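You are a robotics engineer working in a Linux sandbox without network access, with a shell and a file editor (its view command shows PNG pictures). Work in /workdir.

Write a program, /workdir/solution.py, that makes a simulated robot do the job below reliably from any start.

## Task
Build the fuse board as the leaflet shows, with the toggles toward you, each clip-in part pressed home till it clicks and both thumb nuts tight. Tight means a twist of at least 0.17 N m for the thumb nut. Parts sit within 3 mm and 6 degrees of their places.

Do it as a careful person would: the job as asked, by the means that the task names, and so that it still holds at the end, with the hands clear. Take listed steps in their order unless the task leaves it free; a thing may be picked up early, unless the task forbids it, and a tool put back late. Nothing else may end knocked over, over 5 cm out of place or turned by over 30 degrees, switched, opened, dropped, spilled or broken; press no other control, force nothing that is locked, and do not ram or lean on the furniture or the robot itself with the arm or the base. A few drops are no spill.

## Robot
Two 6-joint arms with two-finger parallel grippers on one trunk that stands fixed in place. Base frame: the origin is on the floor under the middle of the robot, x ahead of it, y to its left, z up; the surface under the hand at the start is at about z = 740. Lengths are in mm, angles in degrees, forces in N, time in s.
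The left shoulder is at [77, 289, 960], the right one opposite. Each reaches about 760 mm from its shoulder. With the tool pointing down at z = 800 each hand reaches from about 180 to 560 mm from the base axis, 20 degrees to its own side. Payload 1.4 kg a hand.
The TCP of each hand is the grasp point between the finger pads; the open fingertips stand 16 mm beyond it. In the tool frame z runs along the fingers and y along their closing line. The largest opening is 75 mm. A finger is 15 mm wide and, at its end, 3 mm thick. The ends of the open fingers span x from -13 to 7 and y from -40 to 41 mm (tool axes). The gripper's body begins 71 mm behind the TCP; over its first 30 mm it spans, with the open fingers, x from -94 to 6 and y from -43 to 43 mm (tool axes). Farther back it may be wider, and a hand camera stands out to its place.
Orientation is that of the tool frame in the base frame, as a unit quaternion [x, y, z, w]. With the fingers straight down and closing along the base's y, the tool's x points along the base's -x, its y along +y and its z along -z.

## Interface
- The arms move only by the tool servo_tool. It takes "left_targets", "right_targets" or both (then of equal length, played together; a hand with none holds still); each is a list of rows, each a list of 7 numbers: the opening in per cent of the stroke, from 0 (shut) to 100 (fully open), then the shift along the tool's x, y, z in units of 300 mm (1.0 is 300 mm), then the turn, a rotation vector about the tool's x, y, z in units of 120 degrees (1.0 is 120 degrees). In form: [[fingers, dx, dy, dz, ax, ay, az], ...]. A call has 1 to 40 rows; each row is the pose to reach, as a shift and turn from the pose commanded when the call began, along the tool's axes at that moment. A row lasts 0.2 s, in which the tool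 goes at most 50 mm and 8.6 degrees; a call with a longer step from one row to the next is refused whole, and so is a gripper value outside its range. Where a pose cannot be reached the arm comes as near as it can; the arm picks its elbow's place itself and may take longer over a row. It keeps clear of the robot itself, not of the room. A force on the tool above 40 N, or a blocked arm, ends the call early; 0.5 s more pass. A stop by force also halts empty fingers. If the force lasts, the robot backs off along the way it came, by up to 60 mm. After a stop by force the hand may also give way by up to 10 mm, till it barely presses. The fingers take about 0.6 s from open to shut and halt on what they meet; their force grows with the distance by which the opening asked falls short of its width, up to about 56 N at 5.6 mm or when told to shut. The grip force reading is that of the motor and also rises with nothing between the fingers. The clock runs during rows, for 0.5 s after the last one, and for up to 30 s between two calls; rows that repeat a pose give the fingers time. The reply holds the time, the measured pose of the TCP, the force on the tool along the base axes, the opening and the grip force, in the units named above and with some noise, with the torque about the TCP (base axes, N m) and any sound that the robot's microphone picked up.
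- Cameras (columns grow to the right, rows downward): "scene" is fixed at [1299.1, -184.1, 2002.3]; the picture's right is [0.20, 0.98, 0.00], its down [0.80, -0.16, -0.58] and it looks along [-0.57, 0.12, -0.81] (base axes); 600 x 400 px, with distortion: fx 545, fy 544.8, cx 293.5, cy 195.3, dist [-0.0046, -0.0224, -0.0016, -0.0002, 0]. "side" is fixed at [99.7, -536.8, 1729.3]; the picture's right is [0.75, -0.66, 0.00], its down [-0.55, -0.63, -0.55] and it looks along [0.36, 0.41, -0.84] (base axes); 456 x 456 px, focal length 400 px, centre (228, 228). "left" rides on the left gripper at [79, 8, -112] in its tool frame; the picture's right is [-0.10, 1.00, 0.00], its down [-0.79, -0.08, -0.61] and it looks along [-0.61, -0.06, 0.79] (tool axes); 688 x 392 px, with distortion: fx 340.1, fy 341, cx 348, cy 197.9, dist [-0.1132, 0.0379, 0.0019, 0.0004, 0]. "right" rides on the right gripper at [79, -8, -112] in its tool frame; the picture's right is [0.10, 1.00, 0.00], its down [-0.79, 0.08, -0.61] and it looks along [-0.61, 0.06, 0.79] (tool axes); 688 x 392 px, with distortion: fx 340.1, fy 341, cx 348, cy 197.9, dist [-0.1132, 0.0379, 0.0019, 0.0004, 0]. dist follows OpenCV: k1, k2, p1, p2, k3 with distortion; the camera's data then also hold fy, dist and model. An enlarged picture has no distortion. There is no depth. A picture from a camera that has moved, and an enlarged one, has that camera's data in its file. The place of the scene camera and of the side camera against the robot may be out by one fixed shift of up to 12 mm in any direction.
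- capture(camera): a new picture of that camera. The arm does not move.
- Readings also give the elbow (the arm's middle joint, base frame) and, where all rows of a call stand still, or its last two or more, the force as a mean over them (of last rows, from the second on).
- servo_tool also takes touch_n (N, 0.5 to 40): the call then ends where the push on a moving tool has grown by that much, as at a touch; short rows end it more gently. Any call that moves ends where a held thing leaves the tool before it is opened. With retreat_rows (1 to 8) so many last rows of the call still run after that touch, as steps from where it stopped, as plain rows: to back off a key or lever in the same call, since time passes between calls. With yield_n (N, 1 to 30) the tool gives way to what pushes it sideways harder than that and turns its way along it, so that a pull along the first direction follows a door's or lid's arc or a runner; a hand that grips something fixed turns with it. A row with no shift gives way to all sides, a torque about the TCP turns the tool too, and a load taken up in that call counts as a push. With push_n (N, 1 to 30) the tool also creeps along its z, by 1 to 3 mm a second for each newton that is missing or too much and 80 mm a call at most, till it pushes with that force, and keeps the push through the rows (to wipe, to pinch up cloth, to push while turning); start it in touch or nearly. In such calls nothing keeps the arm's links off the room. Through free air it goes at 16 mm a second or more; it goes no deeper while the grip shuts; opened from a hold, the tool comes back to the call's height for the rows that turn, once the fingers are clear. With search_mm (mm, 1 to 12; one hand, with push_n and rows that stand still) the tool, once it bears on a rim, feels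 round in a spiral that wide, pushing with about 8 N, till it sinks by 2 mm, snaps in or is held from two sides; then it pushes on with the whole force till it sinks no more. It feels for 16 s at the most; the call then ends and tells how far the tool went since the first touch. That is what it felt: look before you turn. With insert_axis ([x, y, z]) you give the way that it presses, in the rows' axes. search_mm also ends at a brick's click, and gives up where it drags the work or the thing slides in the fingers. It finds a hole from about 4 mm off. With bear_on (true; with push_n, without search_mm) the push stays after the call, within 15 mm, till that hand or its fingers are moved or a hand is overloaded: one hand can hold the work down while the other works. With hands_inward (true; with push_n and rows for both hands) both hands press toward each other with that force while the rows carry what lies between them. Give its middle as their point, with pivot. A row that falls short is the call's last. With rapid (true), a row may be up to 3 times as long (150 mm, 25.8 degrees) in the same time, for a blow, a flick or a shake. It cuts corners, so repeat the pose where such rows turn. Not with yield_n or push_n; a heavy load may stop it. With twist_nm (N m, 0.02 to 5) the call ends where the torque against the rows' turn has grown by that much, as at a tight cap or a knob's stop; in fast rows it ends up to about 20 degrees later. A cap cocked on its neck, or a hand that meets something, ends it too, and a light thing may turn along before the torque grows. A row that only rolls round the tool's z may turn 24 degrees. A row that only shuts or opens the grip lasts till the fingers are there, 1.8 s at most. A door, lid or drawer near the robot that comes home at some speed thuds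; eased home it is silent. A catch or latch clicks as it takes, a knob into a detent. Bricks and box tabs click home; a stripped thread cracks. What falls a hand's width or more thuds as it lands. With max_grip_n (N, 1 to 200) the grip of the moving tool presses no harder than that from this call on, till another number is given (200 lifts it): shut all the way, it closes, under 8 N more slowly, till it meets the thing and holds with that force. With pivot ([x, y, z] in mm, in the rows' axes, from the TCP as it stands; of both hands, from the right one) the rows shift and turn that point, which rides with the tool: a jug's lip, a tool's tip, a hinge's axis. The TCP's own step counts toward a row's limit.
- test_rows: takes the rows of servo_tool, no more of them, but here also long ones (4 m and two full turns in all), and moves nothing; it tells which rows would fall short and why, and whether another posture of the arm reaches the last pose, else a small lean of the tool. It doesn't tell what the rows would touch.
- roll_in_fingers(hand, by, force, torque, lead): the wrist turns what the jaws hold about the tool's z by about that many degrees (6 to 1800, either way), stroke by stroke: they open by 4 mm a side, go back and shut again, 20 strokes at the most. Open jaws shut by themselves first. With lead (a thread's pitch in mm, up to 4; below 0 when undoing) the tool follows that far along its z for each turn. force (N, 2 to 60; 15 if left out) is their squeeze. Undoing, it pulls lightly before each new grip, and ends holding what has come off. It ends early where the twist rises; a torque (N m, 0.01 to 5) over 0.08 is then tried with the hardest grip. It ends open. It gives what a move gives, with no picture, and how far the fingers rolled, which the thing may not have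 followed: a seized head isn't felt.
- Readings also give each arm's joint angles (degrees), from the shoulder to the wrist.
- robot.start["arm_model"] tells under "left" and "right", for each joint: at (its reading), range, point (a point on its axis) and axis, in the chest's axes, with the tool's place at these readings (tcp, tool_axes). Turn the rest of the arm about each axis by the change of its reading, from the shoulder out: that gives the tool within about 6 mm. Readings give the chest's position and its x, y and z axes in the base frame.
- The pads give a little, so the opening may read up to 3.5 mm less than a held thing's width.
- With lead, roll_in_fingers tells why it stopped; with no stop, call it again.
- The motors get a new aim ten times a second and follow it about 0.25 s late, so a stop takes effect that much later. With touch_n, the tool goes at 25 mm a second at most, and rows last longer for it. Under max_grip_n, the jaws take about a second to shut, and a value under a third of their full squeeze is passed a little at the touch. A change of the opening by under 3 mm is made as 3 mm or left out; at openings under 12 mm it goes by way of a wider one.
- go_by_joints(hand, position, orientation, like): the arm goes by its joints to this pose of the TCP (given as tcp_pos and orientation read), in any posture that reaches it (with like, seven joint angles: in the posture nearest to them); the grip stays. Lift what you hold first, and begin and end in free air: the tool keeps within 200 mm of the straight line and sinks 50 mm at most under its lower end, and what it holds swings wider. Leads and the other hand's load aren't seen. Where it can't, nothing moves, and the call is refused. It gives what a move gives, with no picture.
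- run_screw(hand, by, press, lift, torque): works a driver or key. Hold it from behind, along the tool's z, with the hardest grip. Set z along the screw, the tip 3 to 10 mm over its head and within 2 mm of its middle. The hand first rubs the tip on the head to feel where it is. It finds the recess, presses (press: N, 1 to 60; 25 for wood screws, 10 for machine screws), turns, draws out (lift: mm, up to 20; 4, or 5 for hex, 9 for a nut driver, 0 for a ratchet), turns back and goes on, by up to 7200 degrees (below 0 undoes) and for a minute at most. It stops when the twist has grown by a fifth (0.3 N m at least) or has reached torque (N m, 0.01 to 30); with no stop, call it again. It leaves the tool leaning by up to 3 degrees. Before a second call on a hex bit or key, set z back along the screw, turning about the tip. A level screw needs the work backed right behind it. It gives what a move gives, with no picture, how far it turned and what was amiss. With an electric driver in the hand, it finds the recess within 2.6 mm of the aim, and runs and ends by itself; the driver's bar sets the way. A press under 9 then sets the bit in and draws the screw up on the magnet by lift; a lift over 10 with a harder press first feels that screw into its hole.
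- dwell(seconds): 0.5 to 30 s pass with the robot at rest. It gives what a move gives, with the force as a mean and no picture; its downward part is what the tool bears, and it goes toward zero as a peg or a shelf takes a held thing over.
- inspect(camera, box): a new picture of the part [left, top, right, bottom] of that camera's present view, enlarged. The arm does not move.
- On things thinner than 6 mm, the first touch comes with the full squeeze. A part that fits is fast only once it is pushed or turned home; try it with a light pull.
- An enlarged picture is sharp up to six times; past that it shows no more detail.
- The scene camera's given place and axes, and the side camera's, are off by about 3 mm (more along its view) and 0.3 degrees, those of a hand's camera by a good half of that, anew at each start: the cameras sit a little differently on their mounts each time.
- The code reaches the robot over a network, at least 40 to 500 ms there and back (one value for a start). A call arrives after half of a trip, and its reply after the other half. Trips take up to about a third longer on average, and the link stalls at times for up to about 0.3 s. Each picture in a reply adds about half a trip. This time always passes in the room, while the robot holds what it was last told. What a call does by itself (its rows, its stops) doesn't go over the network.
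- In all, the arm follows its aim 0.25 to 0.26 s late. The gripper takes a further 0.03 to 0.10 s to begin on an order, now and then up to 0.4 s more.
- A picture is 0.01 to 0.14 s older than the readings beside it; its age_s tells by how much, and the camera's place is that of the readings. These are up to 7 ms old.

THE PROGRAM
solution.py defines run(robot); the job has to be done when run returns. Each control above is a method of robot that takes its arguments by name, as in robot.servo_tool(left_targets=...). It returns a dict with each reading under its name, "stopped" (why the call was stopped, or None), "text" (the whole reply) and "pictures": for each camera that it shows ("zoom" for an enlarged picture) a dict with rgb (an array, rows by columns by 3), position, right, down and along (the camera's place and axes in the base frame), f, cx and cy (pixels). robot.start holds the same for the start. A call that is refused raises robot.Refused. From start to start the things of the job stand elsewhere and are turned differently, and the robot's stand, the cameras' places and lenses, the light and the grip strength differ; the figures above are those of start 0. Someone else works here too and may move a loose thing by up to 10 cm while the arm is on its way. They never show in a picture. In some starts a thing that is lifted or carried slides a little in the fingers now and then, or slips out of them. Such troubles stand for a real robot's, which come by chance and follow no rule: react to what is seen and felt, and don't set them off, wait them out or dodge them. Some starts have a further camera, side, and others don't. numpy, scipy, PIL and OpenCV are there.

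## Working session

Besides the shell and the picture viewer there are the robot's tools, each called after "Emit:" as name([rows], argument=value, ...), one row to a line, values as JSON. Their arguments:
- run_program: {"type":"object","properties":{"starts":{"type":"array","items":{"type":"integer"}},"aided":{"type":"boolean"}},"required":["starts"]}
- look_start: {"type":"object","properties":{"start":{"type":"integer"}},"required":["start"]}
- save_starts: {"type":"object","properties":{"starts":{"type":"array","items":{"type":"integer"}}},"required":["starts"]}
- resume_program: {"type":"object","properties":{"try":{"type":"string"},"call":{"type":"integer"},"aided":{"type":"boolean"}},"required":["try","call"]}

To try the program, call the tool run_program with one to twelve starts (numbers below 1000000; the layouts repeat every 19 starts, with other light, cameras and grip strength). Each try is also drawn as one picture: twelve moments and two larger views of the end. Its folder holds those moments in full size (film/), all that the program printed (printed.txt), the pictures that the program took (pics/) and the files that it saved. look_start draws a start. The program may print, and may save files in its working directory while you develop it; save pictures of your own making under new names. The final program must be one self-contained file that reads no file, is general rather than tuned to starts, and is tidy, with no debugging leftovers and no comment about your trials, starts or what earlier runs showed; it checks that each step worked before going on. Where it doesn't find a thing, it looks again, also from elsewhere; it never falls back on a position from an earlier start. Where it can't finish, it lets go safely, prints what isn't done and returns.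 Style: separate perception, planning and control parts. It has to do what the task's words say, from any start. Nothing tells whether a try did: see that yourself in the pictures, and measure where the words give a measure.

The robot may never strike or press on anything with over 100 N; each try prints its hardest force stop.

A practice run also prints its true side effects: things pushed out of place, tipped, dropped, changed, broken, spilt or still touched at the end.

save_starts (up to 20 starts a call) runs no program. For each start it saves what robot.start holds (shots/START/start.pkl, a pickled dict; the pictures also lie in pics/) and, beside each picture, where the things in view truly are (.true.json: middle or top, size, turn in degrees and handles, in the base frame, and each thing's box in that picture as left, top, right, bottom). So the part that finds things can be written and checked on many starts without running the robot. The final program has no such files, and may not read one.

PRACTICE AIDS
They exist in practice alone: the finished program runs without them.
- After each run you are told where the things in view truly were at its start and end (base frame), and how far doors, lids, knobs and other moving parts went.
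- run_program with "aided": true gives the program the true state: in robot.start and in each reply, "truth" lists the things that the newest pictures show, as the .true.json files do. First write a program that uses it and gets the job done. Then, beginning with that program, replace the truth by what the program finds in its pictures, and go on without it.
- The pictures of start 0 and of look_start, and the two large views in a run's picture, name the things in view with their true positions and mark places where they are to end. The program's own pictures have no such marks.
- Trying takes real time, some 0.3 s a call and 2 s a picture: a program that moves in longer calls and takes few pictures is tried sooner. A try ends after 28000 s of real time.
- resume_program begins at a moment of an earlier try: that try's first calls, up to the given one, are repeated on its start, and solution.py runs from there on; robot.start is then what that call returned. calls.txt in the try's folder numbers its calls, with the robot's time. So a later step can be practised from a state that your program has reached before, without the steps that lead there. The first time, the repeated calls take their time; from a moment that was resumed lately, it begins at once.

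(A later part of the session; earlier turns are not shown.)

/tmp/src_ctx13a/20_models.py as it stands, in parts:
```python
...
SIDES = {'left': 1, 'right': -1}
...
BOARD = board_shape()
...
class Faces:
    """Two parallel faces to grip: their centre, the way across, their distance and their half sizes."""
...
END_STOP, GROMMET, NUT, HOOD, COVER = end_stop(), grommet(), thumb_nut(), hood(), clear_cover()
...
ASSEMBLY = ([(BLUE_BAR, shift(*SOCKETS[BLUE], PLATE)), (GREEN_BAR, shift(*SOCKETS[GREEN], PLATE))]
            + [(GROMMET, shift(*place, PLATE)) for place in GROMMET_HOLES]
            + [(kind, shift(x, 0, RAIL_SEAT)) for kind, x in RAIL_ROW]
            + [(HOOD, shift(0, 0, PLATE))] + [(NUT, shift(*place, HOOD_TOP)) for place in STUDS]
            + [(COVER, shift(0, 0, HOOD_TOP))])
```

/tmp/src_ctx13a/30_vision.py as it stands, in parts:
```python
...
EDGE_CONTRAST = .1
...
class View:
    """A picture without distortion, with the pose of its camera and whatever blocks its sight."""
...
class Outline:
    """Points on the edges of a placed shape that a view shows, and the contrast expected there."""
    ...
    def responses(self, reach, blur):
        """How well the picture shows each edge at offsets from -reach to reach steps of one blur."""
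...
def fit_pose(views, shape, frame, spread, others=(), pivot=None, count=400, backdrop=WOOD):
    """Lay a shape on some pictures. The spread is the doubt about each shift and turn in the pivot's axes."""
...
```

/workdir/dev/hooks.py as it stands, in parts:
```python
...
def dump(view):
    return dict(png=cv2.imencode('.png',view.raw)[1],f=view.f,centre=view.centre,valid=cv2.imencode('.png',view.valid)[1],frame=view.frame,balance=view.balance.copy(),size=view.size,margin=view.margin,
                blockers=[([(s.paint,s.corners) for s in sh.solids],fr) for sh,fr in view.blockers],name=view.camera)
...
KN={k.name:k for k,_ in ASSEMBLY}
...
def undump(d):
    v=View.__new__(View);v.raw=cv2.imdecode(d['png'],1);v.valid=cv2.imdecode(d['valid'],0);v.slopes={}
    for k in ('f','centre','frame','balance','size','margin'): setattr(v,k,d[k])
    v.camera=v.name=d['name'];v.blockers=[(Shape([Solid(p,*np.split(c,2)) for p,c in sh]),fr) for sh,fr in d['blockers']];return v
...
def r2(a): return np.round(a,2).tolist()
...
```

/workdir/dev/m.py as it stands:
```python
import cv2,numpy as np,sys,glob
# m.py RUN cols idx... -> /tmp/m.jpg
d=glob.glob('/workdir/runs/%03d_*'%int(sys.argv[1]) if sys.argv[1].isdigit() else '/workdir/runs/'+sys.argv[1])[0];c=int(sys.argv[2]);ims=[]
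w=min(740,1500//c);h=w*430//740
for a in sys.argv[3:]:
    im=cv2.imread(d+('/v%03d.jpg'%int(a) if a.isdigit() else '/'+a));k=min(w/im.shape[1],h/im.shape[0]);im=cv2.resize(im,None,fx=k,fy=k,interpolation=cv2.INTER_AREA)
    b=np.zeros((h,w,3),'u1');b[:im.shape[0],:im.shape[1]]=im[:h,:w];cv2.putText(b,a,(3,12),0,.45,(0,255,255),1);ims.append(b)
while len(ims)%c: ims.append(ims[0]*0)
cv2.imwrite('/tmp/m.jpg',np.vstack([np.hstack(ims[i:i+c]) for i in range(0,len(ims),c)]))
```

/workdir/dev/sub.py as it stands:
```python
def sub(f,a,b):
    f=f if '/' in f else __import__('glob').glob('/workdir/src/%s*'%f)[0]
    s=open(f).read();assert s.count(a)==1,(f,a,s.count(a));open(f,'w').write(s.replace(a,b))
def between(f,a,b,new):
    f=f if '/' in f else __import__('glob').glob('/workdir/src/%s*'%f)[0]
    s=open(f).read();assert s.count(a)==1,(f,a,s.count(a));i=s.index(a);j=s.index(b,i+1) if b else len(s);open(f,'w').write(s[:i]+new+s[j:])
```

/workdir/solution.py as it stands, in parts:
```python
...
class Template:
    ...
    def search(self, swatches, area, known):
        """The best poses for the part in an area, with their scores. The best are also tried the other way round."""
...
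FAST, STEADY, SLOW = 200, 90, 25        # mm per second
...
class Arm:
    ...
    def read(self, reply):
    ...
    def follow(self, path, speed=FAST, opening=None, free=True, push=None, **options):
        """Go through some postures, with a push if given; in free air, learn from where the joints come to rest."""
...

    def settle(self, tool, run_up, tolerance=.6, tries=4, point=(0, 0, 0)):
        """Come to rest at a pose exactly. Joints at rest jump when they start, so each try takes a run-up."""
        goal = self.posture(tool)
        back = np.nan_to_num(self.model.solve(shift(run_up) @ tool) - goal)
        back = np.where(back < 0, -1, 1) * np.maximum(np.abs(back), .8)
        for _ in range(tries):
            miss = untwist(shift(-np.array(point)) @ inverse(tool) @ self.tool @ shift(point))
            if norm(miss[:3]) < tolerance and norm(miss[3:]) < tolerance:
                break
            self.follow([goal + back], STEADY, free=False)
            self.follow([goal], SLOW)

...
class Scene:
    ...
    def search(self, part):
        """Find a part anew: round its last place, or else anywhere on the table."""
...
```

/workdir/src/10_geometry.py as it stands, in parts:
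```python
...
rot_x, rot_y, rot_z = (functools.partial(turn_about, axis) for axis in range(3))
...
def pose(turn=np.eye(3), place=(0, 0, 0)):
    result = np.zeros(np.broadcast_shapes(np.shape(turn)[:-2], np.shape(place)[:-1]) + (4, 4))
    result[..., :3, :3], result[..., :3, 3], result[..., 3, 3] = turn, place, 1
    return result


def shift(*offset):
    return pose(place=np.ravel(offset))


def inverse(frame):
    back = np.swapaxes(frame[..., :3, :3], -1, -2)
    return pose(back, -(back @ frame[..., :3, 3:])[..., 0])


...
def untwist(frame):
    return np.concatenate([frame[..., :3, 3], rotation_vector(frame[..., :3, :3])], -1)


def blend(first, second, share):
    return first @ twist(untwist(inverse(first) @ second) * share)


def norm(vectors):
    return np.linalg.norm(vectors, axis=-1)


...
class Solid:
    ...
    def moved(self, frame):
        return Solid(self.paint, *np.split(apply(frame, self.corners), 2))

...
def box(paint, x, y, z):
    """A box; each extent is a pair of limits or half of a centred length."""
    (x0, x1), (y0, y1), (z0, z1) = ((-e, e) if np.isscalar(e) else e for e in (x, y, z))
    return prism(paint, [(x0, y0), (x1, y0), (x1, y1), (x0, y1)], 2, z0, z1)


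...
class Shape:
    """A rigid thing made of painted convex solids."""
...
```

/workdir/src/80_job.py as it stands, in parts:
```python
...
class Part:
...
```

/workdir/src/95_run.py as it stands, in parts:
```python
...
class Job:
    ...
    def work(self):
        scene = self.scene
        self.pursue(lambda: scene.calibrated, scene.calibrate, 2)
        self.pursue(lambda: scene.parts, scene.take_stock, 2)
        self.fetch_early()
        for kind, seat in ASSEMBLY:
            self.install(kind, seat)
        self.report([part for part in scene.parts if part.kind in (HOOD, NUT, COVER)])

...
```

```bash
cd /workdir && python3 - <<'E'
exec(open('dev/sub.py').read())
sub('70',"""        for _ in range(tries):
            miss = untwist(shift(-np.array(point)) @ inverse(tool) @ self.tool @ shift(point))
            if norm(miss[:3]) < tolerance and norm(miss[3:]) < tolerance:
                break
            self.follow([goal + back], STEADY, free=False)
""","""        start = goal + back
        for _ in range(tries):
            if norm(untwist(inverse(tool) @ self.tool).reshape(2, 3)).max() < tolerance:
                break
            self.follow([start], STEADY, free=False)
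            start += np.sign(back) * np.clip(np.sign(back) * (goal + back - self.joints), 0, .6)
""")
sub('70',"def settle(self, tool, run_up, tolerance=.6, tries=4, point=(0, 0, 0)):","def settle(self, tool, run_up, tolerance, tries=4):")
E
grep -n "settle(" src/*.py | cut -c1-140; dev/build.sh; cat > dev/unused.py <<'E'
import ast,re,collections
s=open('solution.py').read();t=ast.parse(s)
loads=collections.Counter()
for n in ast.walk(t):
    if isinstance(n,ast.Name) and isinstance(n.ctx,ast.Load): loads[n.id]+=1
    if isinstance(n,ast.Attribute) and isinstance(n.ctx,ast.Load): loads[n.attr]+=1
for n in ast.walk(t):
    if isinstance(n,(ast.FunctionDef,ast.ClassDef)) and not loads[n.name] and not n.name.startswith('__'): print('def',n.name,n.lineno)
    if isinstance(n,ast.Attribute) and isinstance(n.ctx,ast.Store) and not loads[n.attr]: print('attr',n.attr,n.lineno)
    if isinstance(n,ast.alias) and not loads[n.asname or n.name]: print('import',n.name)
    if isinstance(n,ast.FunctionDef):
        l={x.id for x in ast.walk(n) if isinstance(x,ast.Name) and isinstance(x.ctx,ast.Load)}
        for x in ast.walk(n):
            if isinstance(x,ast.Name) and isinstance(x.ctx,ast.Store) and x.id not in l and x.id!='_': print('local',n.name,x.id,x.lineno)
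        for a in n.args.args:
            if a.arg not in l and a.arg not in('self','cls'): print('arg',n.name,a.arg,n.lineno)
for n in t.body:
    if isinstance(n,ast.Assign):
        for x in ast.walk(n):
            if isinstance(x,ast.Name) and isinstance(x.ctx,ast.Store) and not loads[x.id] and x.id!='_': print('const',x.id,x.lineno)
    if isinstance(n,ast.ClassDef):
        for m in n.body:
            if isinstance(m,ast.AnnAssign) and not loads[m.target.id]: print('field',n.name,m.target.id)
print('longest',sorted(map(len,s.split('\n')))[-8:], 'over 150:',sum(len(l)>150 for l in s.split('\n')))
print([l for l in s.split('\n') if re.search(r'open\(|pickle|dbg|trial|earlier run|start \d|TODO|debug',l)])
E
python3 dev/unused.py; cat src/10_geometry.py | sed -n 28,235p
```

```text
src/70_control.py:202:    def settle(self, tool, run_up, tolerance, tries=4):
src/90_hands.py:22:        arm.settle(hover, 12 * unit(hover[:3, 3] - goal[:3, 3]), 1.5, 2)
src/90_hands.py:118:        arm.settle(shift(height * Z) @ frame @ arm.hold, 12 * Z, 1.5)
src/90_hands.py:156:            arm.settle(frame @ arm.hold, 12 * Z, 1, 2)
src/90_hands.py:245:        arm.settle(tools[0], 10 * Z, tolerance, 2)
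2894 solution.py
def blend 88
longest [143, 144, 145, 145, 148, 151, 152, 153] over 150: 3
['            trials = places[:, None] + random.normal(size=(len(places), 24, 3)) * spread * shrink * (np.arange(24) > 0)[:, None]', '            trials[..., :2] = np.clip(trials[..., :2], *area.T)', '            scores = self.scores(swatches, trials)', '            places, scores = trials[kept, scores[kept].argmax(1)], scores[kept].max(1)', '            trials = self.landed(pivots @ twist(steps) @ inverse(pivots) @ frames[:, None], leeway)', '            frames = trials[np.arange(len(frames)), self.gains(trials).argmax(1)]']


# ======================================================================================
# Geometry. Lengths are in mm, angles in degrees, poses are 4 x 4 matrices.
# ======================================================================================

X, Y, Z = np.eye(3)


def turn_about(axis, angle):
    """Rotation about the axis with this index; an array of angles gives an array of rotations."""
    angle = np.radians(angle)
    i, j = (axis + 1) % 3, (axis + 2) % 3
    result = np.zeros(np.shape(angle) + (3, 3))
    result[..., axis, axis] = 1
    result[..., i, i] = result[..., j, j] = np.cos(angle)
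    result[..., j, i], result[..., i, j] = np.sin(angle), -np.sin(angle)
    return result


rot_x, rot_y, rot_z = (functools.partial(turn_about, axis) for axis in range(3))


def rotation(vector):
    return Rotation.from_rotvec(np.radians(vector).reshape(-1, 3)).as_matrix().reshape(*np.shape(vector), 3)


def rotation_vector(matrix):
    return Rotation.from_matrix(matrix).as_rotvec(degrees=True)


def pose(turn=np.eye(3), place=(0, 0, 0)):
    result = np.zeros(np.broadcast_shapes(np.shape(turn)[:-2], np.shape(place)[:-1]) + (4, 4))
    result[..., :3, :3], result[..., :3, 3], result[..., 3, 3] = turn, place, 1
    return result


def shift(*offset):
    return pose(place=np.ravel(offset))


def inverse(frame):
    back = np.swapaxes(frame[..., :3, :3], -1, -2)
    return pose(back, -(back @ frame[..., :3, 3:])[..., 0])


def apply(frame, points):
    turned = np.asarray(points, float) @ np.swapaxes(frame[..., :3, :3], -1, -2)
    return turned + (frame[:3, 3] if frame.ndim == 2 else frame[..., None, :3, 3])


def twist(step):
    """The small pose given by three shifts and a rotation vector."""
    return pose(rotation(step[..., 3:]), step[..., :3])


def untwist(frame):
    return np.concatenate([frame[..., :3, 3], rotation_vector(frame[..., :3, :3])], -1)


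def blend(first, second, share):
    return first @ twist(untwist(inverse(first) @ second) * share)


def norm(vectors):
    return np.linalg.norm(vectors, axis=-1)


def unit(vectors):
    return vectors / np.maximum(norm(vectors), 1e-9)[..., None]


def heading(vector):
    return np.degrees(np.arctan2(vector[1], vector[0]))


def angle_between(first, second):
    return np.degrees(np.arccos(np.clip(np.sum(unit(first) * unit(second), -1), -1, 1)))


def upending(vector):
    """The least turn that makes a vector point up."""
    return rotation(unit(np.cross(vector, Z) + 1e-8 * X) * angle_between(vector, Z))


def cube_round(point, radius):
    return point + radius * np.vstack([np.eye(3), -np.eye(3)])


class Solid:
    """A convex body between two parallel outlines with equally many corners."""

    def __init__(self, paint, bottom, top):
        count = len(bottom)
        self.paint = paint
        self.corners = np.vstack([bottom, top]).astype(float)
        self.centre = self.corners.mean(0)
        ring, after = np.arange(count), (np.arange(count) + 1) % count
        a, b, c = (self.corners[np.r_[i]] for i in ((ring, 0, count), (after, 1, count + 1), (ring + count, 2, count + 2)))
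        normals = unit(np.cross(b - a, c - a))
        normals *= np.sign(np.sum(normals * (a - self.centre), 1))[:, None]
        self.planes = np.c_[normals, -np.sum(normals * a, 1)]
        self.ends = np.c_[np.r_[ring, ring + count, after], np.r_[after, after + count, after + count]]
        self.sides = normals[np.c_[np.r_[ring, ring, ring], np.r_[0 * ring + count, 0 * ring + count + 1, after]]]

    def moved(self, frame):
        return Solid(self.paint, *np.split(apply(frame, self.corners), 2))

    def skin(self, spacing):
        """Points spread over the surface."""
        def between(first, second):
            return np.linspace(first, second, int(np.ceil(norm(second - first).max() / spacing)) + 1)

        rings = np.stack(np.split(self.corners, 2), 1)
        bottom, top = np.vstack([between(a, b)[:-1] for a, b in zip(rings, np.roll(rings, -1, 0))]).swapaxes(0, 1)
        sheets = between(bottom, top), between(bottom, bottom.mean(0)), between(top, top.mean(0))
        points = np.vstack([sheet.reshape(-1, 3) for sheet in sheets])
        return points[np.unique(np.round(points / spacing / .7), axis=0, return_index=True)[1]]


def prism(paint, outline, axis, low, high):
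    """An outline in the other two axes, drawn out along one axis."""
    return Solid(paint, *(np.insert(np.array(outline, float), axis, end, axis=1) for end in (low, high)))


def box(paint, x, y, z):
    """A box; each extent is a pair of limits or half of a centred length."""
    (x0, x1), (y0, y1), (z0, z1) = ((-e, e) if np.isscalar(e) else e for e in (x, y, z))
    return prism(paint, [(x0, y0), (x1, y0), (x1, y1), (x0, y1)], 2, z0, z1)


def disc(paint, x, y, radius, z, facets=20, top_radius=None):
    angles = np.arange(facets) * 2 * np.pi / facets
    return Solid(paint, *(np.c_[x + r * np.cos(angles), y + r * np.sin(angles), np.full(facets, height)]
                          for r, height in zip((radius, top_radius or radius), z)))


def collar(paint, x, y, profile, facets=14):
    """The solids made by sweeping a profile of radii and heights round an upright axis."""
    rims = [[(x + r * np.cos(a), y + r * np.sin(a), z) for r, z in profile] for a in np.linspace(0, 2 * np.pi, facets + 1)]
    return [Solid(paint, first, second) for first, second in zip(rims, rims[1:])]


def walls(paint, x, y, half_x, half_y, thickness, z):
    """The four walls of a rectangular frame."""
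    return [wall for s in (-1, 1) for wall in (
        box(paint, (x - half_x, x + half_x), (y + s * half_y, y + s * (half_y - thickness)), z),
        box(paint, (x + s * half_x, x + s * (half_x - thickness)), (y - half_y, y + half_y), z))]


class Shape:
    """A rigid thing made of painted convex solids."""

    def __init__(self, solids):
        self.solids = solids
        self.paints = np.array([s.paint for s in solids])
        self.centres = np.array([s.centre for s in solids])
        self.radii = np.array([norm(s.corners - s.centre).max() for s in solids])
        self.planes = np.tile([0, 0, 0, -1e6], (len(solids), max(len(s.planes) for s in solids), 1))
        for index, solid in enumerate(solids):
            self.planes[index, :len(solid.planes)] = solid.planes
        self.corners = np.vstack([s.corners for s in solids])
        starts = np.cumsum([0] + [len(s.corners) for s in solids])
        self.ends = np.vstack([s.ends + start for s, start in zip(solids, starts)])
        self.sides = np.vstack([s.sides for s in solids])
        self.low, self.high = self.corners.min(0), self.corners.max(0)
        self.middle = (self.low + self.high) / 2
        self.radius = norm(self.corners - self.middle).max()

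    def skin(self, spacing):
        return np.vstack([solid.skin(spacing) for solid in self.solids])

    def gaps(self, points, limit):
        """How far points lie outside, up to a limit; below zero inside."""
        result = np.full(len(points), float(limit))
        near = np.nonzero(np.all((points > self.low - limit) & (points < self.high + limit), 1))[0]
        close = np.c_[points[near], np.ones(len(near))].T
        result[near] = functools.reduce(np.minimum, ((solid.planes @ close).max(0) for solid in self.solids), limit)
        return result

    def trace(self, eye, rays):
        """Distance, paint and surface normal where unit rays from the eye first hit."""
        distance, paint, normal = np.full(len(rays), np.inf), np.zeros(len(rays), int), np.zeros((len(rays), 3))
        offsets = self.centres - eye
        ray, solid = np.nonzero(norm(offsets) ** 2 - (rays @ offsets.T) ** 2 < self.radii ** 2)
        slope = np.einsum('nkc,nc->nk', self.planes[solid, :, :3], rays[ray]) + 1e-12
        reach = -(self.planes @ np.r_[eye, 1])[solid] / slope
        entries = np.where(slope < 0, reach, -np.inf)
        entry, face = entries.max(1), entries.argmax(1)
        hits = np.nonzero((entry < np.where(slope > 0, reach, np.inf).min(1)) & (entry > 0))[0]
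        hits = hits[np.argsort(-entry[hits])]
        distance[ray[hits]], paint[ray[hits]] = entry[hits], self.paints[solid[hits]]
        normal[ray[hits]] = self.planes[solid[hits], face[hits], :3]
        return distance, paint, normal


def trace(things, eye, rays):
    """Distance, paint, normal and index of the nearest of some placed shapes along unit rays from an eye."""
    best = [np.full(len(rays), np.inf), np.zeros(len(rays), int), np.zeros((len(rays), 3)), np.full(len(rays), -1)]
    for index, (shape, frame) in enumerate(things):
        start, local = apply(inverse(frame), eye), rays @ frame[:3, :3]
        offset = shape.middle - start
        near = np.nonzero(offset @ offset - (local @ offset) ** 2 < shape.radius ** 2)[0]
        for chunk in np.array_split(near, len(near) // 8000 + 1) if len(near) else ():
            distance, paint, normal = shape.trace(start, local[chunk])
            nearer = distance < best[0][chunk]
            for store, values in zip(best, (distance, paint, normal, np.full(len(chunk), index))):
                store[chunk[nearer]] = values[nearer]
```

```bash
cd /workdir && grep -n "COVER" src/20_models.py | head; sed -n '/^COVER = /,/^[A-Z_]* = /p' src/20_models.py | head -14; ls runs/062_start236/pics | tail -12; ls runs/062_start236/v*.jpg | tail -2; grep -n "register" runs/062_start236/dbg.txt | tail -2; sed -n '/^class View/,/def project/p' src/30_vision.py
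```

```text
320:END_STOP, GROMMET, NUT, HOOD, COVER = end_stop(), grommet(), thumb_nut(), hood(), clear_cover()
329:            + [(COVER, shift(0, 0, HOOD_TOP))])
986_zoom.json
986_zoom.png
987_zoom.json
987_zoom.png
989_right.json
989_right.png
990_zoom.json
990_zoom.png
995_right.json
995_right.png
996_zoom.json
996_zoom.png
runs/062_start236/v278.jpg
runs/062_start236/v279.jpg
1047:    register [-1.7 -0.7 -0.5  0.1 -0.1  0.1] v278
1048:    register [-1.5 -0.1 -1.3 -0.1 -0.  -0. ] v279
class View:
    """A picture without distortion, with the pose of its camera and whatever blocks its sight."""

    def __init__(self, picture):
        rgb, self.f = picture['rgb'], picture['f']
        self.centre = np.array([picture['cx'], picture['cy']]) - .5
        self.valid = np.ones(rgb.shape[:2], np.uint8)
        self.size = np.array(rgb.shape[1::-1])
        self.margin = self.size // 24 * ('dist' in picture)
        if 'dist' in picture:
            lens = np.array([[self.f, 0, self.centre[0]], [0, picture.get('fy', self.f), self.centre[1]], [0, 0, 1]])
            self.centre = self.centre + self.margin
            ideal = np.array([[self.f, 0, self.centre[0]], [0, self.f, self.centre[1]], [0, 0, 1]])
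            size = (self.size + 2 * self.margin).tolist()
            maps = cv2.initUndistortRectifyMap(lens, np.asarray(picture['dist']), None, ideal, size, cv2.CV_32FC1)
            rgb = cv2.remap(rgb, *maps, cv2.INTER_CUBIC, borderMode=cv2.BORDER_REPLICATE)
            self.valid = cv2.remap(self.valid, *maps, cv2.INTER_NEAREST)
        self.valid = cv2.erode(self.valid, np.ones((5, 5), np.uint8), borderValue=0)
        axes = np.c_[picture['right'], picture['down'], picture['along']]
        self.raw, self.frame = rgb, pose(Rotation.from_matrix(axes).as_matrix(), picture['position'])
        self.camera, self.balance = None, np.full(3, .01)
        self.blockers = []

    def project(self, points):
```

```bash
cd /workdir && sed -n '/^def clear_cover/,/^$/p' src/20_models.py; python3 - <<'E'
import glob,json,re,pickle
exec(''.join(open(f).read() for f in sorted(glob.glob('src/*.py'))))
np.set_printoptions(precision=1,suppress=True)
def load(f):
    j=json.load(open(f[:-3]+'json'));j['rgb']=cv2.imread(f)[...,::-1].copy();return View(j)
tiles=[]
for r,bx,by,flip in (('236',485,0,0),('230',485,50,0)):
    fs=sorted(glob.glob('runs/062_start%s/pics/*.png'%r),key=lambda f:int(re.search(r'/(\d+)_',f)[1]))
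    board=pose(rot_z(-90),(bx,by,740));hs=[s for k,s in ASSEMBLY if k is HOOD][0];cs=ASSEMBLY[-1][1]
    built=Shape(BOARD.solids+[so.moved(s) for k,s in ASSEMBLY[:-1] for so in k.shape.solids])
    for f in fs[-3:-1]:
        v=load(f);v.balance=np.full(3,1/v.raw.mean())
        fit=fit_pose([v],built,board,(12,12,12,3,3,3),(),v.frame,1200);fit=fit_pose([v],built,fit.frame,(2,2,2,.5,.5,.5),(),v.frame,1200)
        c=fit_pose([v],COVER.shape,fit.frame@cs,(2,2,2,1,1,1),[(built,fit.frame)])
        print(f[-14:],round(fit.score,2),untwist(inverse(fit.frame@cs)@c.frame),round(c.score,2))
        im=cv2.resize(v.raw[...,::-1],None,fx=2,fy=2,interpolation=cv2.INTER_CUBIC)
        for p in Outline(v,COVER.shape,fit.frame@cs,[(built,fit.frame)],150).pixels: cv2.circle(im,tuple(np.round((p+.25)*32).astype(int)),14,(0,0,255),-1,cv2.LINE_AA,4)
        if r=='236': tiles.append(cv2.resize(im,(900,int(900*im.shape[0]/im.shape[1]))))
cv2.imwrite('/tmp/m.jpg',np.vstack(tiles))
E
```

```text
def clear_cover():
    shape = Shape([box(CLEAR, 92.5, 25.7, (0, 28.5))])
    return Kind('clear cover', CLEAR, shape, shape, [Faces((0, 0, 14), Y, 51.4, X, (92, 14))], [UPRIGHT], .5, (0, 180), 20)

/918_right.png 0.46 [-5.8  3.6  0.1 -0.7 -0.4  0.1] 0.54
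/1472_zoom.png 0.57 [ 1.3  0.6  1.  -2.6  0.6  1.5] 0.49
/1538_zoom.png 0.31 [ 2.5 -0.1 -1.4 -0.4  0.7 -1.1] 0.19
/1578_zoom.png 0.39 [ 1.4 -1.9 -1.5  0.3  0.3 -0.1] 0.29
```

View /tmp/m.jpg

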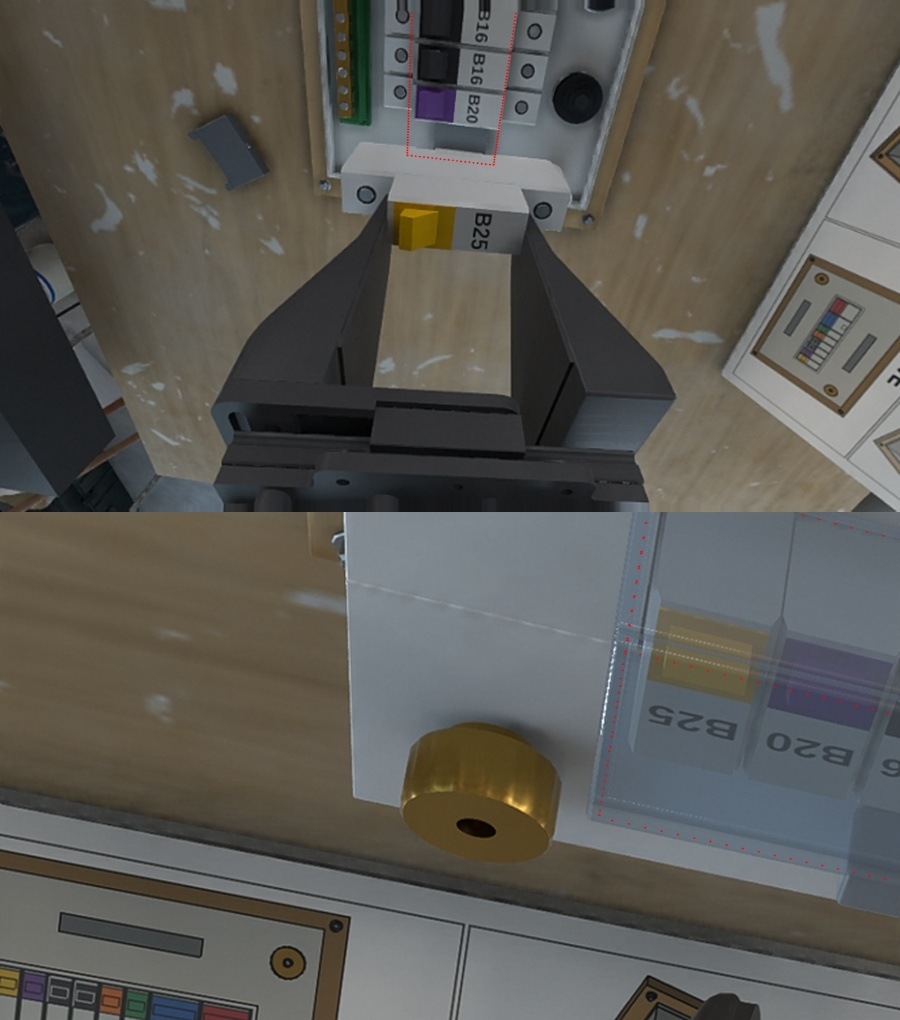

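```bash
cd /workdir && python3 - <<'E'
import glob,re
for d in sorted(glob.glob('runs/062_*')):
    fs=sorted(glob.glob(d+'/pics/*.png'),key=lambda f:int(re.search(r'/(\d+)_',f)[1]));print(d[-3:],len(fs),[f.split('/')[-1] for f in fs[-4:]],sorted(glob.glob(d+'/v*.jpg'))[-1][-8:])
E
ls runs/062_start236/film; python3 dev/m.py 062_start236 2 278 279
```

```text
228 312 ['294_zoom.png', '1402_right.png', '212_right.png', '1159_left.png'] v291.jpg
229 324 ['313_right.png', '723_zoom.png', '1531_right.png', '501_left.png'] v312.jpg
230 455 ['542_zoom.png', '1538_zoom.png', '1578_zoom.png', '123_zoom.png'] v384.jpg
231 469 ['1472_zoom.png', '086_zoom.png', '835_right.png', '1469_left.png'] v439.jpg
232 318 ['724_right.png', '636_right.png', '1410_right.png', '1166_zoom.png'] v297.jpg
234 274 ['000_side.png', '463_zoom.png', '501_left.png', '719_right.png'] v265.jpg
236 289 ['000_side.png', '918_right.png', '1472_zoom.png', '1083_left.png'] v279.jpg
237 474 ['331_zoom.png', '061_left.png', '2212_right.png', '2194_zoom.png'] v468.jpg
00_0s.png
01_78s.png
02_128s.png
03_296s.png
04_569s.png
05_788s.png
06_1089s.png
07_1347s.png
08_1840s.png
09_2521s.png
10_2800s.png
11_3214s.png
```

View /tmp/m.jpg

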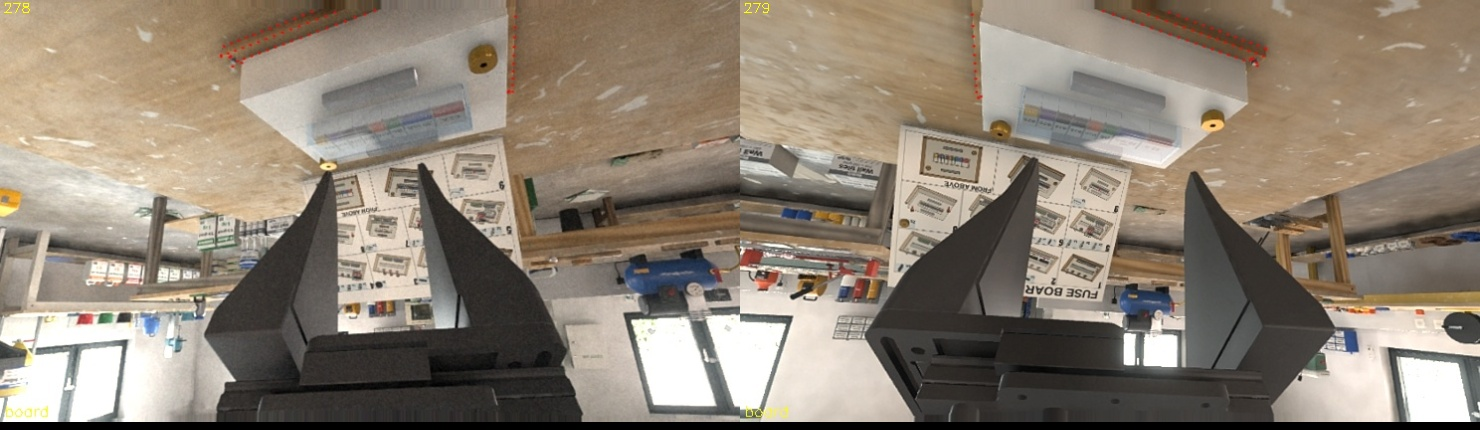

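```bash
cd /workdir && cat > dev/endfit.py <<'E'
import glob,json,re,pickle,sys,os
exec(''.join(open(f).read() for f in sorted(glob.glob('/workdir/src/*.py'))))
np.set_printoptions(precision=1,suppress=True)
def load(f):
    j=json.load(open(f[:-3]+'json'));j['rgb']=cv2.imread(f)[...,::-1].copy();v=View(j);v.balance=np.full(3,1/v.raw.mean());return v
built=Shape(BOARD.solids+[so.moved(s) for k,s in ASSEMBLY[15:-1] for so in k.shape.solids]);cs=ASSEMBLY[-1][1]
def pics(d): return sorted(glob.glob(d+'/pics/*.png'),key=lambda f:int(os.path.basename(f).split('_')[0]))
def placed(f,board,side=None):
    v=load(f)
    fit=max((fit_pose([v],built,shift(0,0,dz)@board,(14,14,14,3,3,3),(),v.frame,1200) for dz in (0,-8,8)),key=lambda f:f.score);fit=fit_pose([v],built,fit.frame,(2,2,2,.5,.5,.5),(),v.frame,1200)
    v.frame=inverse(fit.frame)@v.frame;return v,fit.score
E
python3 - <<'E'
exec(open('/workdir/dev/endfit.py').read())
B={'228':(485,0),'229':(485,-50),'230':(485,50),'232':(485,-50),'234':(485,0),'236':(485,0),'237':(535,50)};V={}
for r,b in B.items():
    fs=pics('runs/062_start'+r)[-5:-1];V[r]=[]
    for f in fs:
        v,s=placed(f,pose(rot_z(-90),(*b,740)))
        if s>.4: V[r].append(v)
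    print(r,[os.path.basename(f) for f in fs],len(V[r]))
pickle.dump({r:[vars(v) for v in vs] for r,vs in V.items()},open('/tmp/endv.pkl','wb'))
tiles=[]
for r in('236','228'):
    v=V[r][-1];im=cv2.resize(v.raw[...,::-1],None,fx=2,fy=2,interpolation=cv2.INTER_CUBIC)
    for p in Outline(v,COVER.shape,cs,[(built,np.eye(4))],80).pixels: cv2.circle(im,tuple(np.round((p+.25)*32).astype(int)),14,(0,0,255),-1,cv2.LINE_AA,4)
    tiles.append(cv2.resize(im,(1100,int(1100*im.shape[0]/im.shape[1]))))
cv2.imwrite('/tmp/m.jpg',np.vstack(tiles))
E
```

```text
228 ['1501_left.png', '1506_right.png', '1507_zoom.png', '1508_zoom.png'] 4
229 ['1595_left.png', '1600_right.png', '1601_zoom.png', '1602_zoom.png'] 2
230 ['2086_left.png', '2091_right.png', '2092_zoom.png', '2093_zoom.png'] 3
232 ['1459_left.png', '1464_right.png', '1465_zoom.png', '1466_zoom.png'] 4
234 ['1332_left.png', '1337_right.png', '1338_zoom.png', '1339_zoom.png'] 4
236 ['1465_left.png', '1470_right.png', '1471_zoom.png', '1472_zoom.png'] 4
237 ['2207_left.png', '2212_right.png', '2213_zoom.png', '2214_zoom.png'] 4
```

View /tmp/m.jpg

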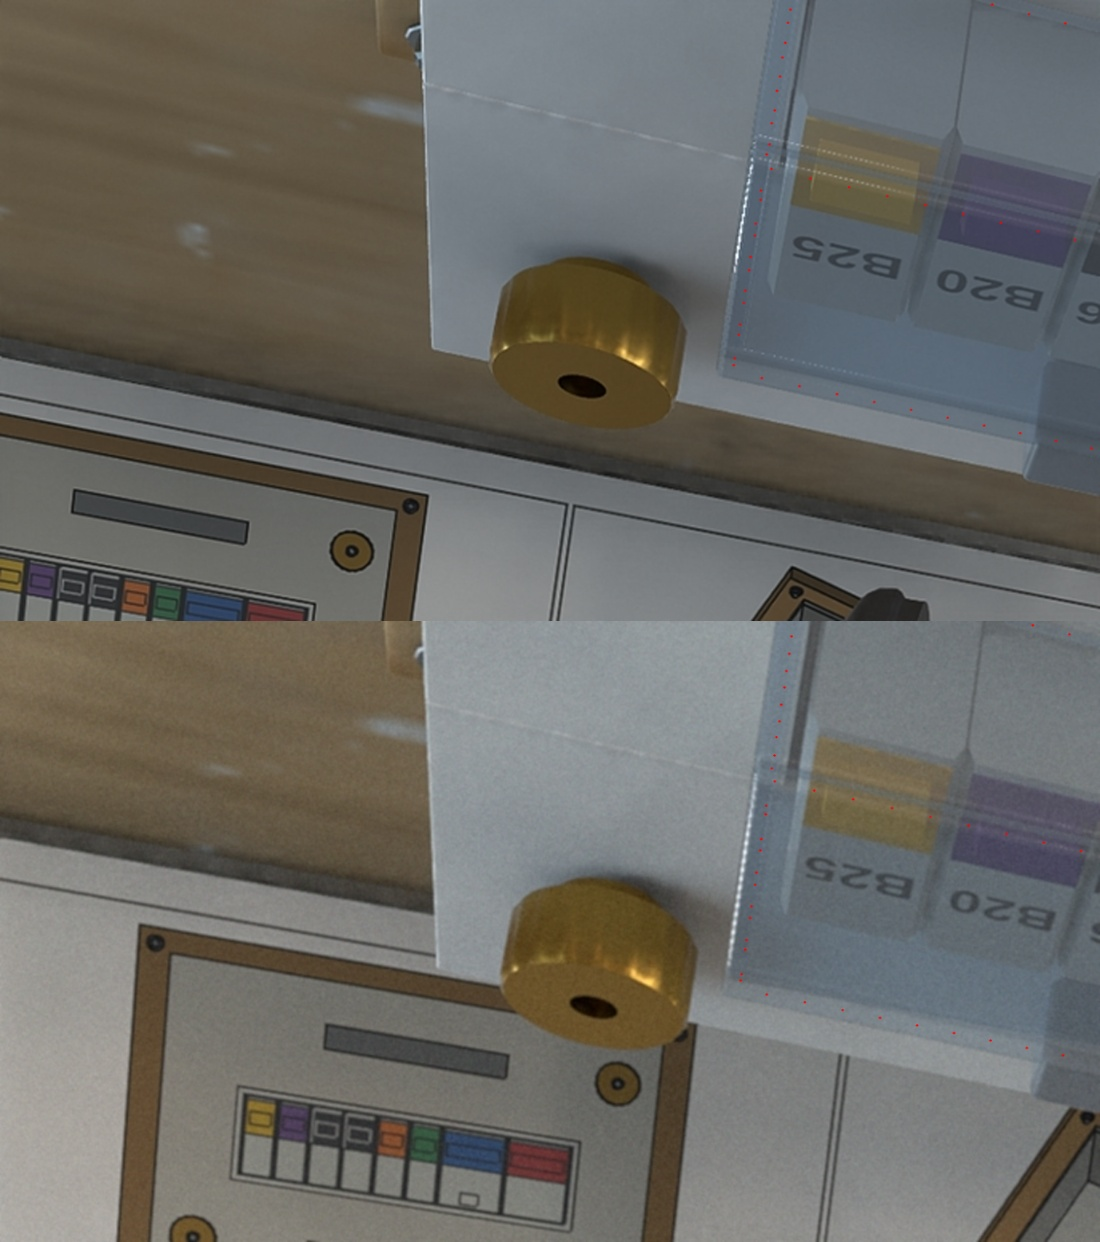

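```bash
cd /workdir && python3 - <<'E'
exec(open('/workdir/dev/endfit.py').read())
V={}
for r,vs in pickle.load(open('/tmp/endv.pkl','rb')).items():
    V[r]=[]
    for d in vs: v=View.__new__(View);vars(v).update(d);V[r].append(v)
O=[(built,np.eye(4))]
def score(p):
    sh=Shape([box(CLEAR,(-p[0],p[1]),(-p[2],p[3]),(0,p[4]))]);t=0
    for r in('228','232','234','236','237'):
        for v in V[r]:
            o=Outline(v,sh,cs,O,150);x=o.responses(0,1)[:,0]**2;t+=np.mean(x/(x+EDGE_CONTRAST**2))
    return t/20
p=np.array([92.5,92.5,25.7,25.7,28.5])
for it in range(2):
    for k in range(5):
        ds=np.arange(-3,4.1,.5) if it==0 else np.arange(-1,1.1,.25);s=[score(p+d*(np.arange(5)==k)) for d in ds];p[k]+=ds[np.argmax(s)]
        if it==0: print(k,np.round(np.array(s)*100).astype(int))
    print(p,score(p))
E
```

```text
0 [-9223372036854775808 -9223372036854775808 -9223372036854775808
 -9223372036854775808 -9223372036854775808 -9223372036854775808
 -9223372036854775808 -9223372036854775808 -9223372036854775808
 -9223372036854775808 -9223372036854775808 -9223372036854775808
 -9223372036854775808 -9223372036854775808 -9223372036854775808]
1 [-9223372036854775808 -9223372036854775808 -9223372036854775808
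 -9223372036854775808 -9223372036854775808 -9223372036854775808
 -9223372036854775808 -9223372036854775808 -9223372036854775808
 -9223372036854775808 -9223372036854775808 -9223372036854775808
 -9223372036854775808 -9223372036854775808 -9223372036854775808]
2 [-9223372036854775808 -9223372036854775808 -9223372036854775808
 -9223372036854775808 -9223372036854775808 -9223372036854775808
 -9223372036854775808 -9223372036854775808 -9223372036854775808
 -9223372036854775808 -9223372036854775808 -9223372036854775808
 -9223372036854775808 -9223372036854775808 -9223372036854775808]
3 [-9223372036854775808 -9223372036854775808 -9223372036854775808
 -9223372036854775808 -9223372036854775808 -9223372036854775808
 -9223372036854775808 -9223372036854775808 -9223372036854775808
 -9223372036854775808 -9223372036854775808 -9223372036854775808
 -9223372036854775808 -9223372036854775808 -9223372036854775808]
4 [-9223372036854775808 -9223372036854775808 -9223372036854775808
 -9223372036854775808 -9223372036854775808 -9223372036854775808
 -9223372036854775808 -9223372036854775808 -9223372036854775808
 -9223372036854775808 -9223372036854775808 -9223372036854775808
 -9223372036854775808 -9223372036854775808 -9223372036854775808]
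[89.5 89.5 22.7 22.7 25.5] nan
[88.5 88.5 21.7 21.7 24.5] nan
numpy/_core/fromnumeric.py:3860: RuntimeWarning: Mean of empty slice.
  return _methods._mean(a, axis=axis, dtype=dtype,
numpy/_core/_methods.py:144: RuntimeWarning: invalid value encountered in scalar divide
  ret = ret.dtype.type(ret / rcount)
<stdin>:17: RuntimeWarning: invalid value encountered in cast
```

```bash
cd /workdir && python3 - <<'E'
exec(open('/workdir/dev/endfit.py').read())
V={}
for r,vs in pickle.load(open('/tmp/endv.pkl','rb')).items():
    V[r]=[]
    for d in vs: v=View.__new__(View);vars(v).update(d);V[r].append(v)
O=[(built,np.eye(4))]
for r in V: V[r]=[v for v in V[r] if len(Outline(v,COVER.shape,cs,O,150).pixels)>30]
print({r:len(v) for r,v in V.items()})
def score(p):
    sh=Shape([box(CLEAR,(-p[0],p[1]),(-p[2],p[3]),(0,p[4]))]);t=[]
    for r in('228','232','234','236','237'):
        for v in V[r]:
            o=Outline(v,sh,cs,O,150);x=o.responses(0,1)[:,0]**2;t.append(np.mean(x/(x+EDGE_CONTRAST**2)))
    return np.mean(t)
p=np.array([92.5,92.5,25.7,25.7,28.5])
for it in range(3):
    for k in range(5):
        ds=np.arange(-3,4.1,.5) if it<2 else np.arange(-1,1.1,.25);s=[score(p+d*(np.arange(5)==k)) for d in ds];p[k]+=ds[np.argmax(s)]
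        if it==1: print(k,np.round(np.array(s)*100).astype(int))
    print(p,score(p))
for sh in (COVER.shape,Shape([box(CLEAR,(p[0]+p[1])/2,(p[2]+p[3])/2,(0,p[4]))])):
    print([untwist(inverse(cs)@fit_pose(V[r],sh,cs,(2,2,2,1,1,1),O).frame)[:3].round(1).tolist() for r in V])
E
```

```text
{'228': 3, '229': 2, '230': 3, '232': 3, '234': 3, '236': 3, '237': 4}
[94.5 94.  24.2 28.7 28.5] 0.4090651363898526
0 [39 40 40 40 41 41 41 41 41 40 39 39 38 38 38]
1 [37 35 35 35 36 39 41 40 40 37 37 36 36 35 35]
2 [30 32 34 37 39 40 41 40 39 39 39 37 36 35 35]
3 [38 38 38 39 40 41 41 40 39 38 37 36 36 35 35]
4 [37 35 36 37 37 39 41 38 36 34 32 32 34 36 40]
[95.5 94.  24.2 28.7 28.5] 0.411297746753822
[95.5 94.  24.4 28.7 28.5] 0.4122389312947684
[[1.2, -3.1, 3.4], [0.4, -1.6, 3.1], [-2.1, 1.2, 0.7], [0.7, -4.7, 2.6], [1.7, 1.0, 0.8], [1.1, -4.3, 3.8], [1.6, -1.2, -0.6]]
[[-0.9, 1.5, 0.7], [0.1, 1.2, 0.8], [-0.6, 0.1, 0.9], [0.1, 0.7, -2.1], [0.5, 0.6, -2.6], [0.1, 0.5, -2.6], [0.0, 1.7, -2.4]]
```

```bash
cd /workdir && cat dev/off.py | head -20; python3 - <<'E'
import glob,re,pickle,os
exec(''.join(open(f).read() for f in sorted(glob.glob('/workdir/src/*.py'))))
os.chdir('/tmp');exec(open('/workdir/dev/hooks.py').read().split('def r2(a)')[0]);os.chdir('/workdir')
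num=lambda f:int(re.findall(r'\d+',f)[-1])
cands=[(92.5,25.7,28.5),(94.2,25.7,28.5),(94.2,26.5,28.5),(94.2,27.3,28.5),(94.2,26.5,30),(94.2,27.3,30)];R=[]
for d in sorted(glob.glob('runs/06[12]_*')):
    sv=min(glob.glob(d+'/survey*.pkl'),key=num);ck=min((f for f in glob.glob(d+'/ck*.pkl') if num(f)>=num(sv)),key=num)
    st=pickle.load(open(ck,'rb'));parts=[Part(KN[n],**x) for n,x in st['parts']];c=[p for p in parts if p.kind is COVER]
    if not c: continue
    c=c[0];views=[undump(x[1]) for x in pickle.load(open(sv,'rb')) if x[0]=='survey'];O=[(p.kind.shape,p.frame) for p in parts if p is not c]
    views=[v for v in views if v.camera in SIDES and len(Outline(v,COVER.shape,c.frame,O,300).pixels)>100][:4]
    if not views: continue
    row=[]
    for a,b,h in cands:
        sh=Shape([box(CLEAR,a,b,(0,h))]);row.append(np.mean([fit_pose([v],sh,c.frame,(3,3,1,.3,.3,1.5),O).score for v in views]))
    R.append(row);print(d[-3:],round(c.frame[2,2]),len(views),np.round(np.array(row)*100))
print(np.round(np.mean(R,0)*100,1))
E
```

```text
exec(open('/workdir/dev/tools.py').read())
import base64,zlib
_cwd=os.getcwd();os.makedirs('/tmp/off',exist_ok=True);os.chdir('/tmp/off');exec(open('/workdir/dev/hooks.py').read());os.chdir(_cwd)
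def ck(path):
    return restore(None,base64.b85encode(zlib.compress(open(path,'rb').read())),0)
200 1 3 [55. 54. 63. 62. 61. 58.]
204 1 4 [64. 69. 66. 57. 63. 51.]
206 1 4 [60. 60. 57. 56. 56. 51.]
210 1 3 [66. 66. 76. 71. 77. 68.]
214 1 4 [66. 67. 72. 67. 71. 62.]
216 1 4 [59. 60. 64. 57. 59. 48.]
218 1 4 [66. 67. 69. 61. 66. 55.]
222 1 4 [56. 57. 56. 52. 53. 49.]
228 1 4 [69. 73. 72. 59. 67. 52.]
229 1 3 [67. 67. 79. 74. 80. 70.]
230 1 4 [63. 69. 69. 65. 66. 60.]
231 1 4 [59. 60. 55. 58. 56. 54.]
232 1 4 [59. 61. 61. 53. 56. 47.]
234 1 4 [58. 63. 60. 52. 56. 47.]
236 1 3 [68. 68. 70. 66. 67. 58.]
237 1 4 [70. 71. 74. 64. 70. 57.]
[62.8 64.5 66.6 60.8 64.1 55.5]
```

```bash
cd /workdir && cat runs/06[12]_*/dbg.txt | awk '/^MOVE/{c=($2=="clear")} c&&/grip (left|right) \(0/{printf "%s ",$(NF-1)}'; echo; python3 - <<'E'
exec(open('dev/sub.py').read())
sub('20',"box(CLEAR, 92.5, 25.7, (0, 28.5))","box(CLEAR, 94.2, 26.5, (0, 28.5))")
sub('20',"Faces((0, 0, 14), Y, 51.4, X, (92, 14))","Faces((0, 0, 14), Y, 52.4, X, (92, 14))")
between('10',"def blend(","def norm(","")
sub('95',"if part.kind in (HOOD, NUT, COVER)])","if part.kind in (HOOD, NUT)])")
E
grep -n "#" src/{20,30,50,55}*.py | grep -v "=====" | cut -c1-190; sed -n 1,60p src/20_models.py
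```

```text
53.0 53.4 53.3 53.4 53.2 53.4 53.3 53.5 53.3 53.3 53.3 53.2 53.2 25.8 53.2 53.2 53.4 53.4 53.2 53.2 53.7 53.1 53.2 53.4 53.3 
src/20_models.py:4:# Models: the robot's arms and hands
src/20_models.py:11:JOINT_STIFFNESS = np.array([80, 80, 80, 10, 10, 10]) * 1000       # N mm per radian
src/20_models.py:20:# Each paint's red, green and blue, and how much its brightness, saturation and hue vary.
src/20_models.py:137:# Models: the board and its parts. The board's x runs to the robot's right and its y away
src/20_models.py:138:# from the robot; a part's origin is the middle of its underside as it sits on the board.
src/20_models.py:145:THREAD_LENGTH, THREAD_PITCH, TIGHT = 6.5, 1, .17         # mm, mm and N m
src/20_models.py:322:# The leaflet's steps in their order: each part and its seat on the board.
src/30_vision.py:4:# Perception: pictures, and fitting a shape's edges to them
src/50_survey.py:4:# Perception: finding things by their colours in many pictures at once
src/55_fallen.py:4:# Perception: finding one part that may lie anywhere and in any way, as after a fall


# ======================================================================================
# Models: the robot's arms and hands
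# ======================================================================================

TABLE = 740
SIDES = {'left': 1, 'right': -1}
JOINT_LIMITS = np.array([[-148, 173], [-88, 118], [24, 175], [-88, 88], [2, 178], [-118, 118]], float)
JOINT_AXES = (2, 1, 1, 1, 0, 2)
JOINT_STIFFNESS = np.array([80, 80, 80, 10, 10, 10]) * 1000       # N mm per radian
LINKS = ((20, 0, 0), (0, 0, 264), (-60, 0, 245), (0, 0, 74), (0, 0, 35.3), (44, 0, 131))
LINK_MASSES = ((1, (0, 0, 150), 1.5), (2, (-50, 0, 130), 1.2), (3, (0, 0, 40), .5), (6, (-35, 0, -110), 1))
STROKE = 75
FINGERTIP = 16
FINGER_SECTIONS = ((16, -6.5, 3), (0, -20, 5.5), (-20, -37, 10), (-40, -57, 18), (-54, -94, 24), (-62, -94, 25))
CAMERA_MOUNTS = {side: pose(rot_z(-174.4 * side) @ rot_y(37.71) @ rot_z(-90), (79, 7.85 * side, -111.93)) for side in (1, -1)}

(WOOD, WHITE, DARK, STEEL, BRASS, SLATE, GREY, CLEAR, RED, BLUE, GREEN, ORANGE, PURPLE, YELLOW) = range(14)
# Each paint's red, green and blue, and how much its brightness, saturation and hue vary.
PALETTE, PAINT_SPREADS = np.split(np.array([
    (1.1, .92, .7, .22, .07, .035), (1.46, 1.4, 1.3, .22, .07, .035), (.26, .26, .26, .27, .08, .05),
    (.81, .83, .8, .25, .07, .045), (.89, .64, .26, .3, .17, .06), (.67, .68, .68, .13, .05, .035),
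    (1.06, 1.03, 1, .15, .05, .035), (1.02, .98, .92, .1, .05, .035), (1.09, .33, .3, .3, .32, .1),
    (.36, .6, 1.04, .22, .22, .08), (.44, .9, .53, .22, .26, .09), (1.63, .76, .33, .22, .3, .11),
    (.75, .51, .96, .2, .18, .08), (1.79, 1.37, .35, .22, .42, .07)], np.float32), 2, 1)


def joint_signs(side):
    return np.array([-side, 1, 1, 1, -side, -side])


def arm_frames(side, joints):
    """The frames of the six joints and of the tool, for one posture or an array of them."""
    angles = (np.asarray(joints) - [0, 0, 0, 0, 90, 0]) * joint_signs(side)
    frames = [pose(rot_z(angles[..., 0]), (60, 300 * side, 960))]
    for index in range(1, 6):
        frames.append(frames[-1] @ pose(turn_about(JOINT_AXES[index], angles[..., index]), LINKS[index - 1]))
    return np.stack(frames + [frames[-1] @ shift(LINKS[5])], -3)


def tool_pose(side, joints):
    return arm_frames(side, joints)[..., 6, :, :]


def solve_joints(side, tools):
    """The elbow-up postures for tool poses; not a number where they are too far away."""
    turn = tools[..., :3, :3]
    wrist = tools[..., :3, 3] - turn @ np.add(LINKS[4], LINKS[5]) - [60, 300 * side, 960]
    azimuth = np.degrees(np.arctan2(wrist[..., 1], wrist[..., 0]))
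    local = rot_z(-azimuth) @ turn
    swing = np.degrees(np.arcsin(np.clip(-local[..., 1, 2], -1, 1)))
    pitch = np.arctan2(local[..., 0, 2], local[..., 2, 2]) % (2 * np.pi)
    roll = np.degrees(np.arctan2(local[..., 1, 0], local[..., 1, 1]))
    out = norm(wrist[..., :2]) - LINKS[0][0] - LINKS[3][2] * np.sin(pitch)
    up = wrist[..., 2] - LINKS[3][2] * np.cos(pitch)
    upper, lower = norm(LINKS[1]), norm(LINKS[2])
    cosine = (out ** 2 + up ** 2 - upper ** 2 - lower ** 2) / (2 * upper * lower)
    bend = np.arccos(np.where(np.abs(cosine) <= 1, cosine, np.nan))
    shoulder = np.degrees(np.arctan2(out, up) - np.arctan2(lower * np.sin(bend), upper + lower * np.cos(bend)))
```

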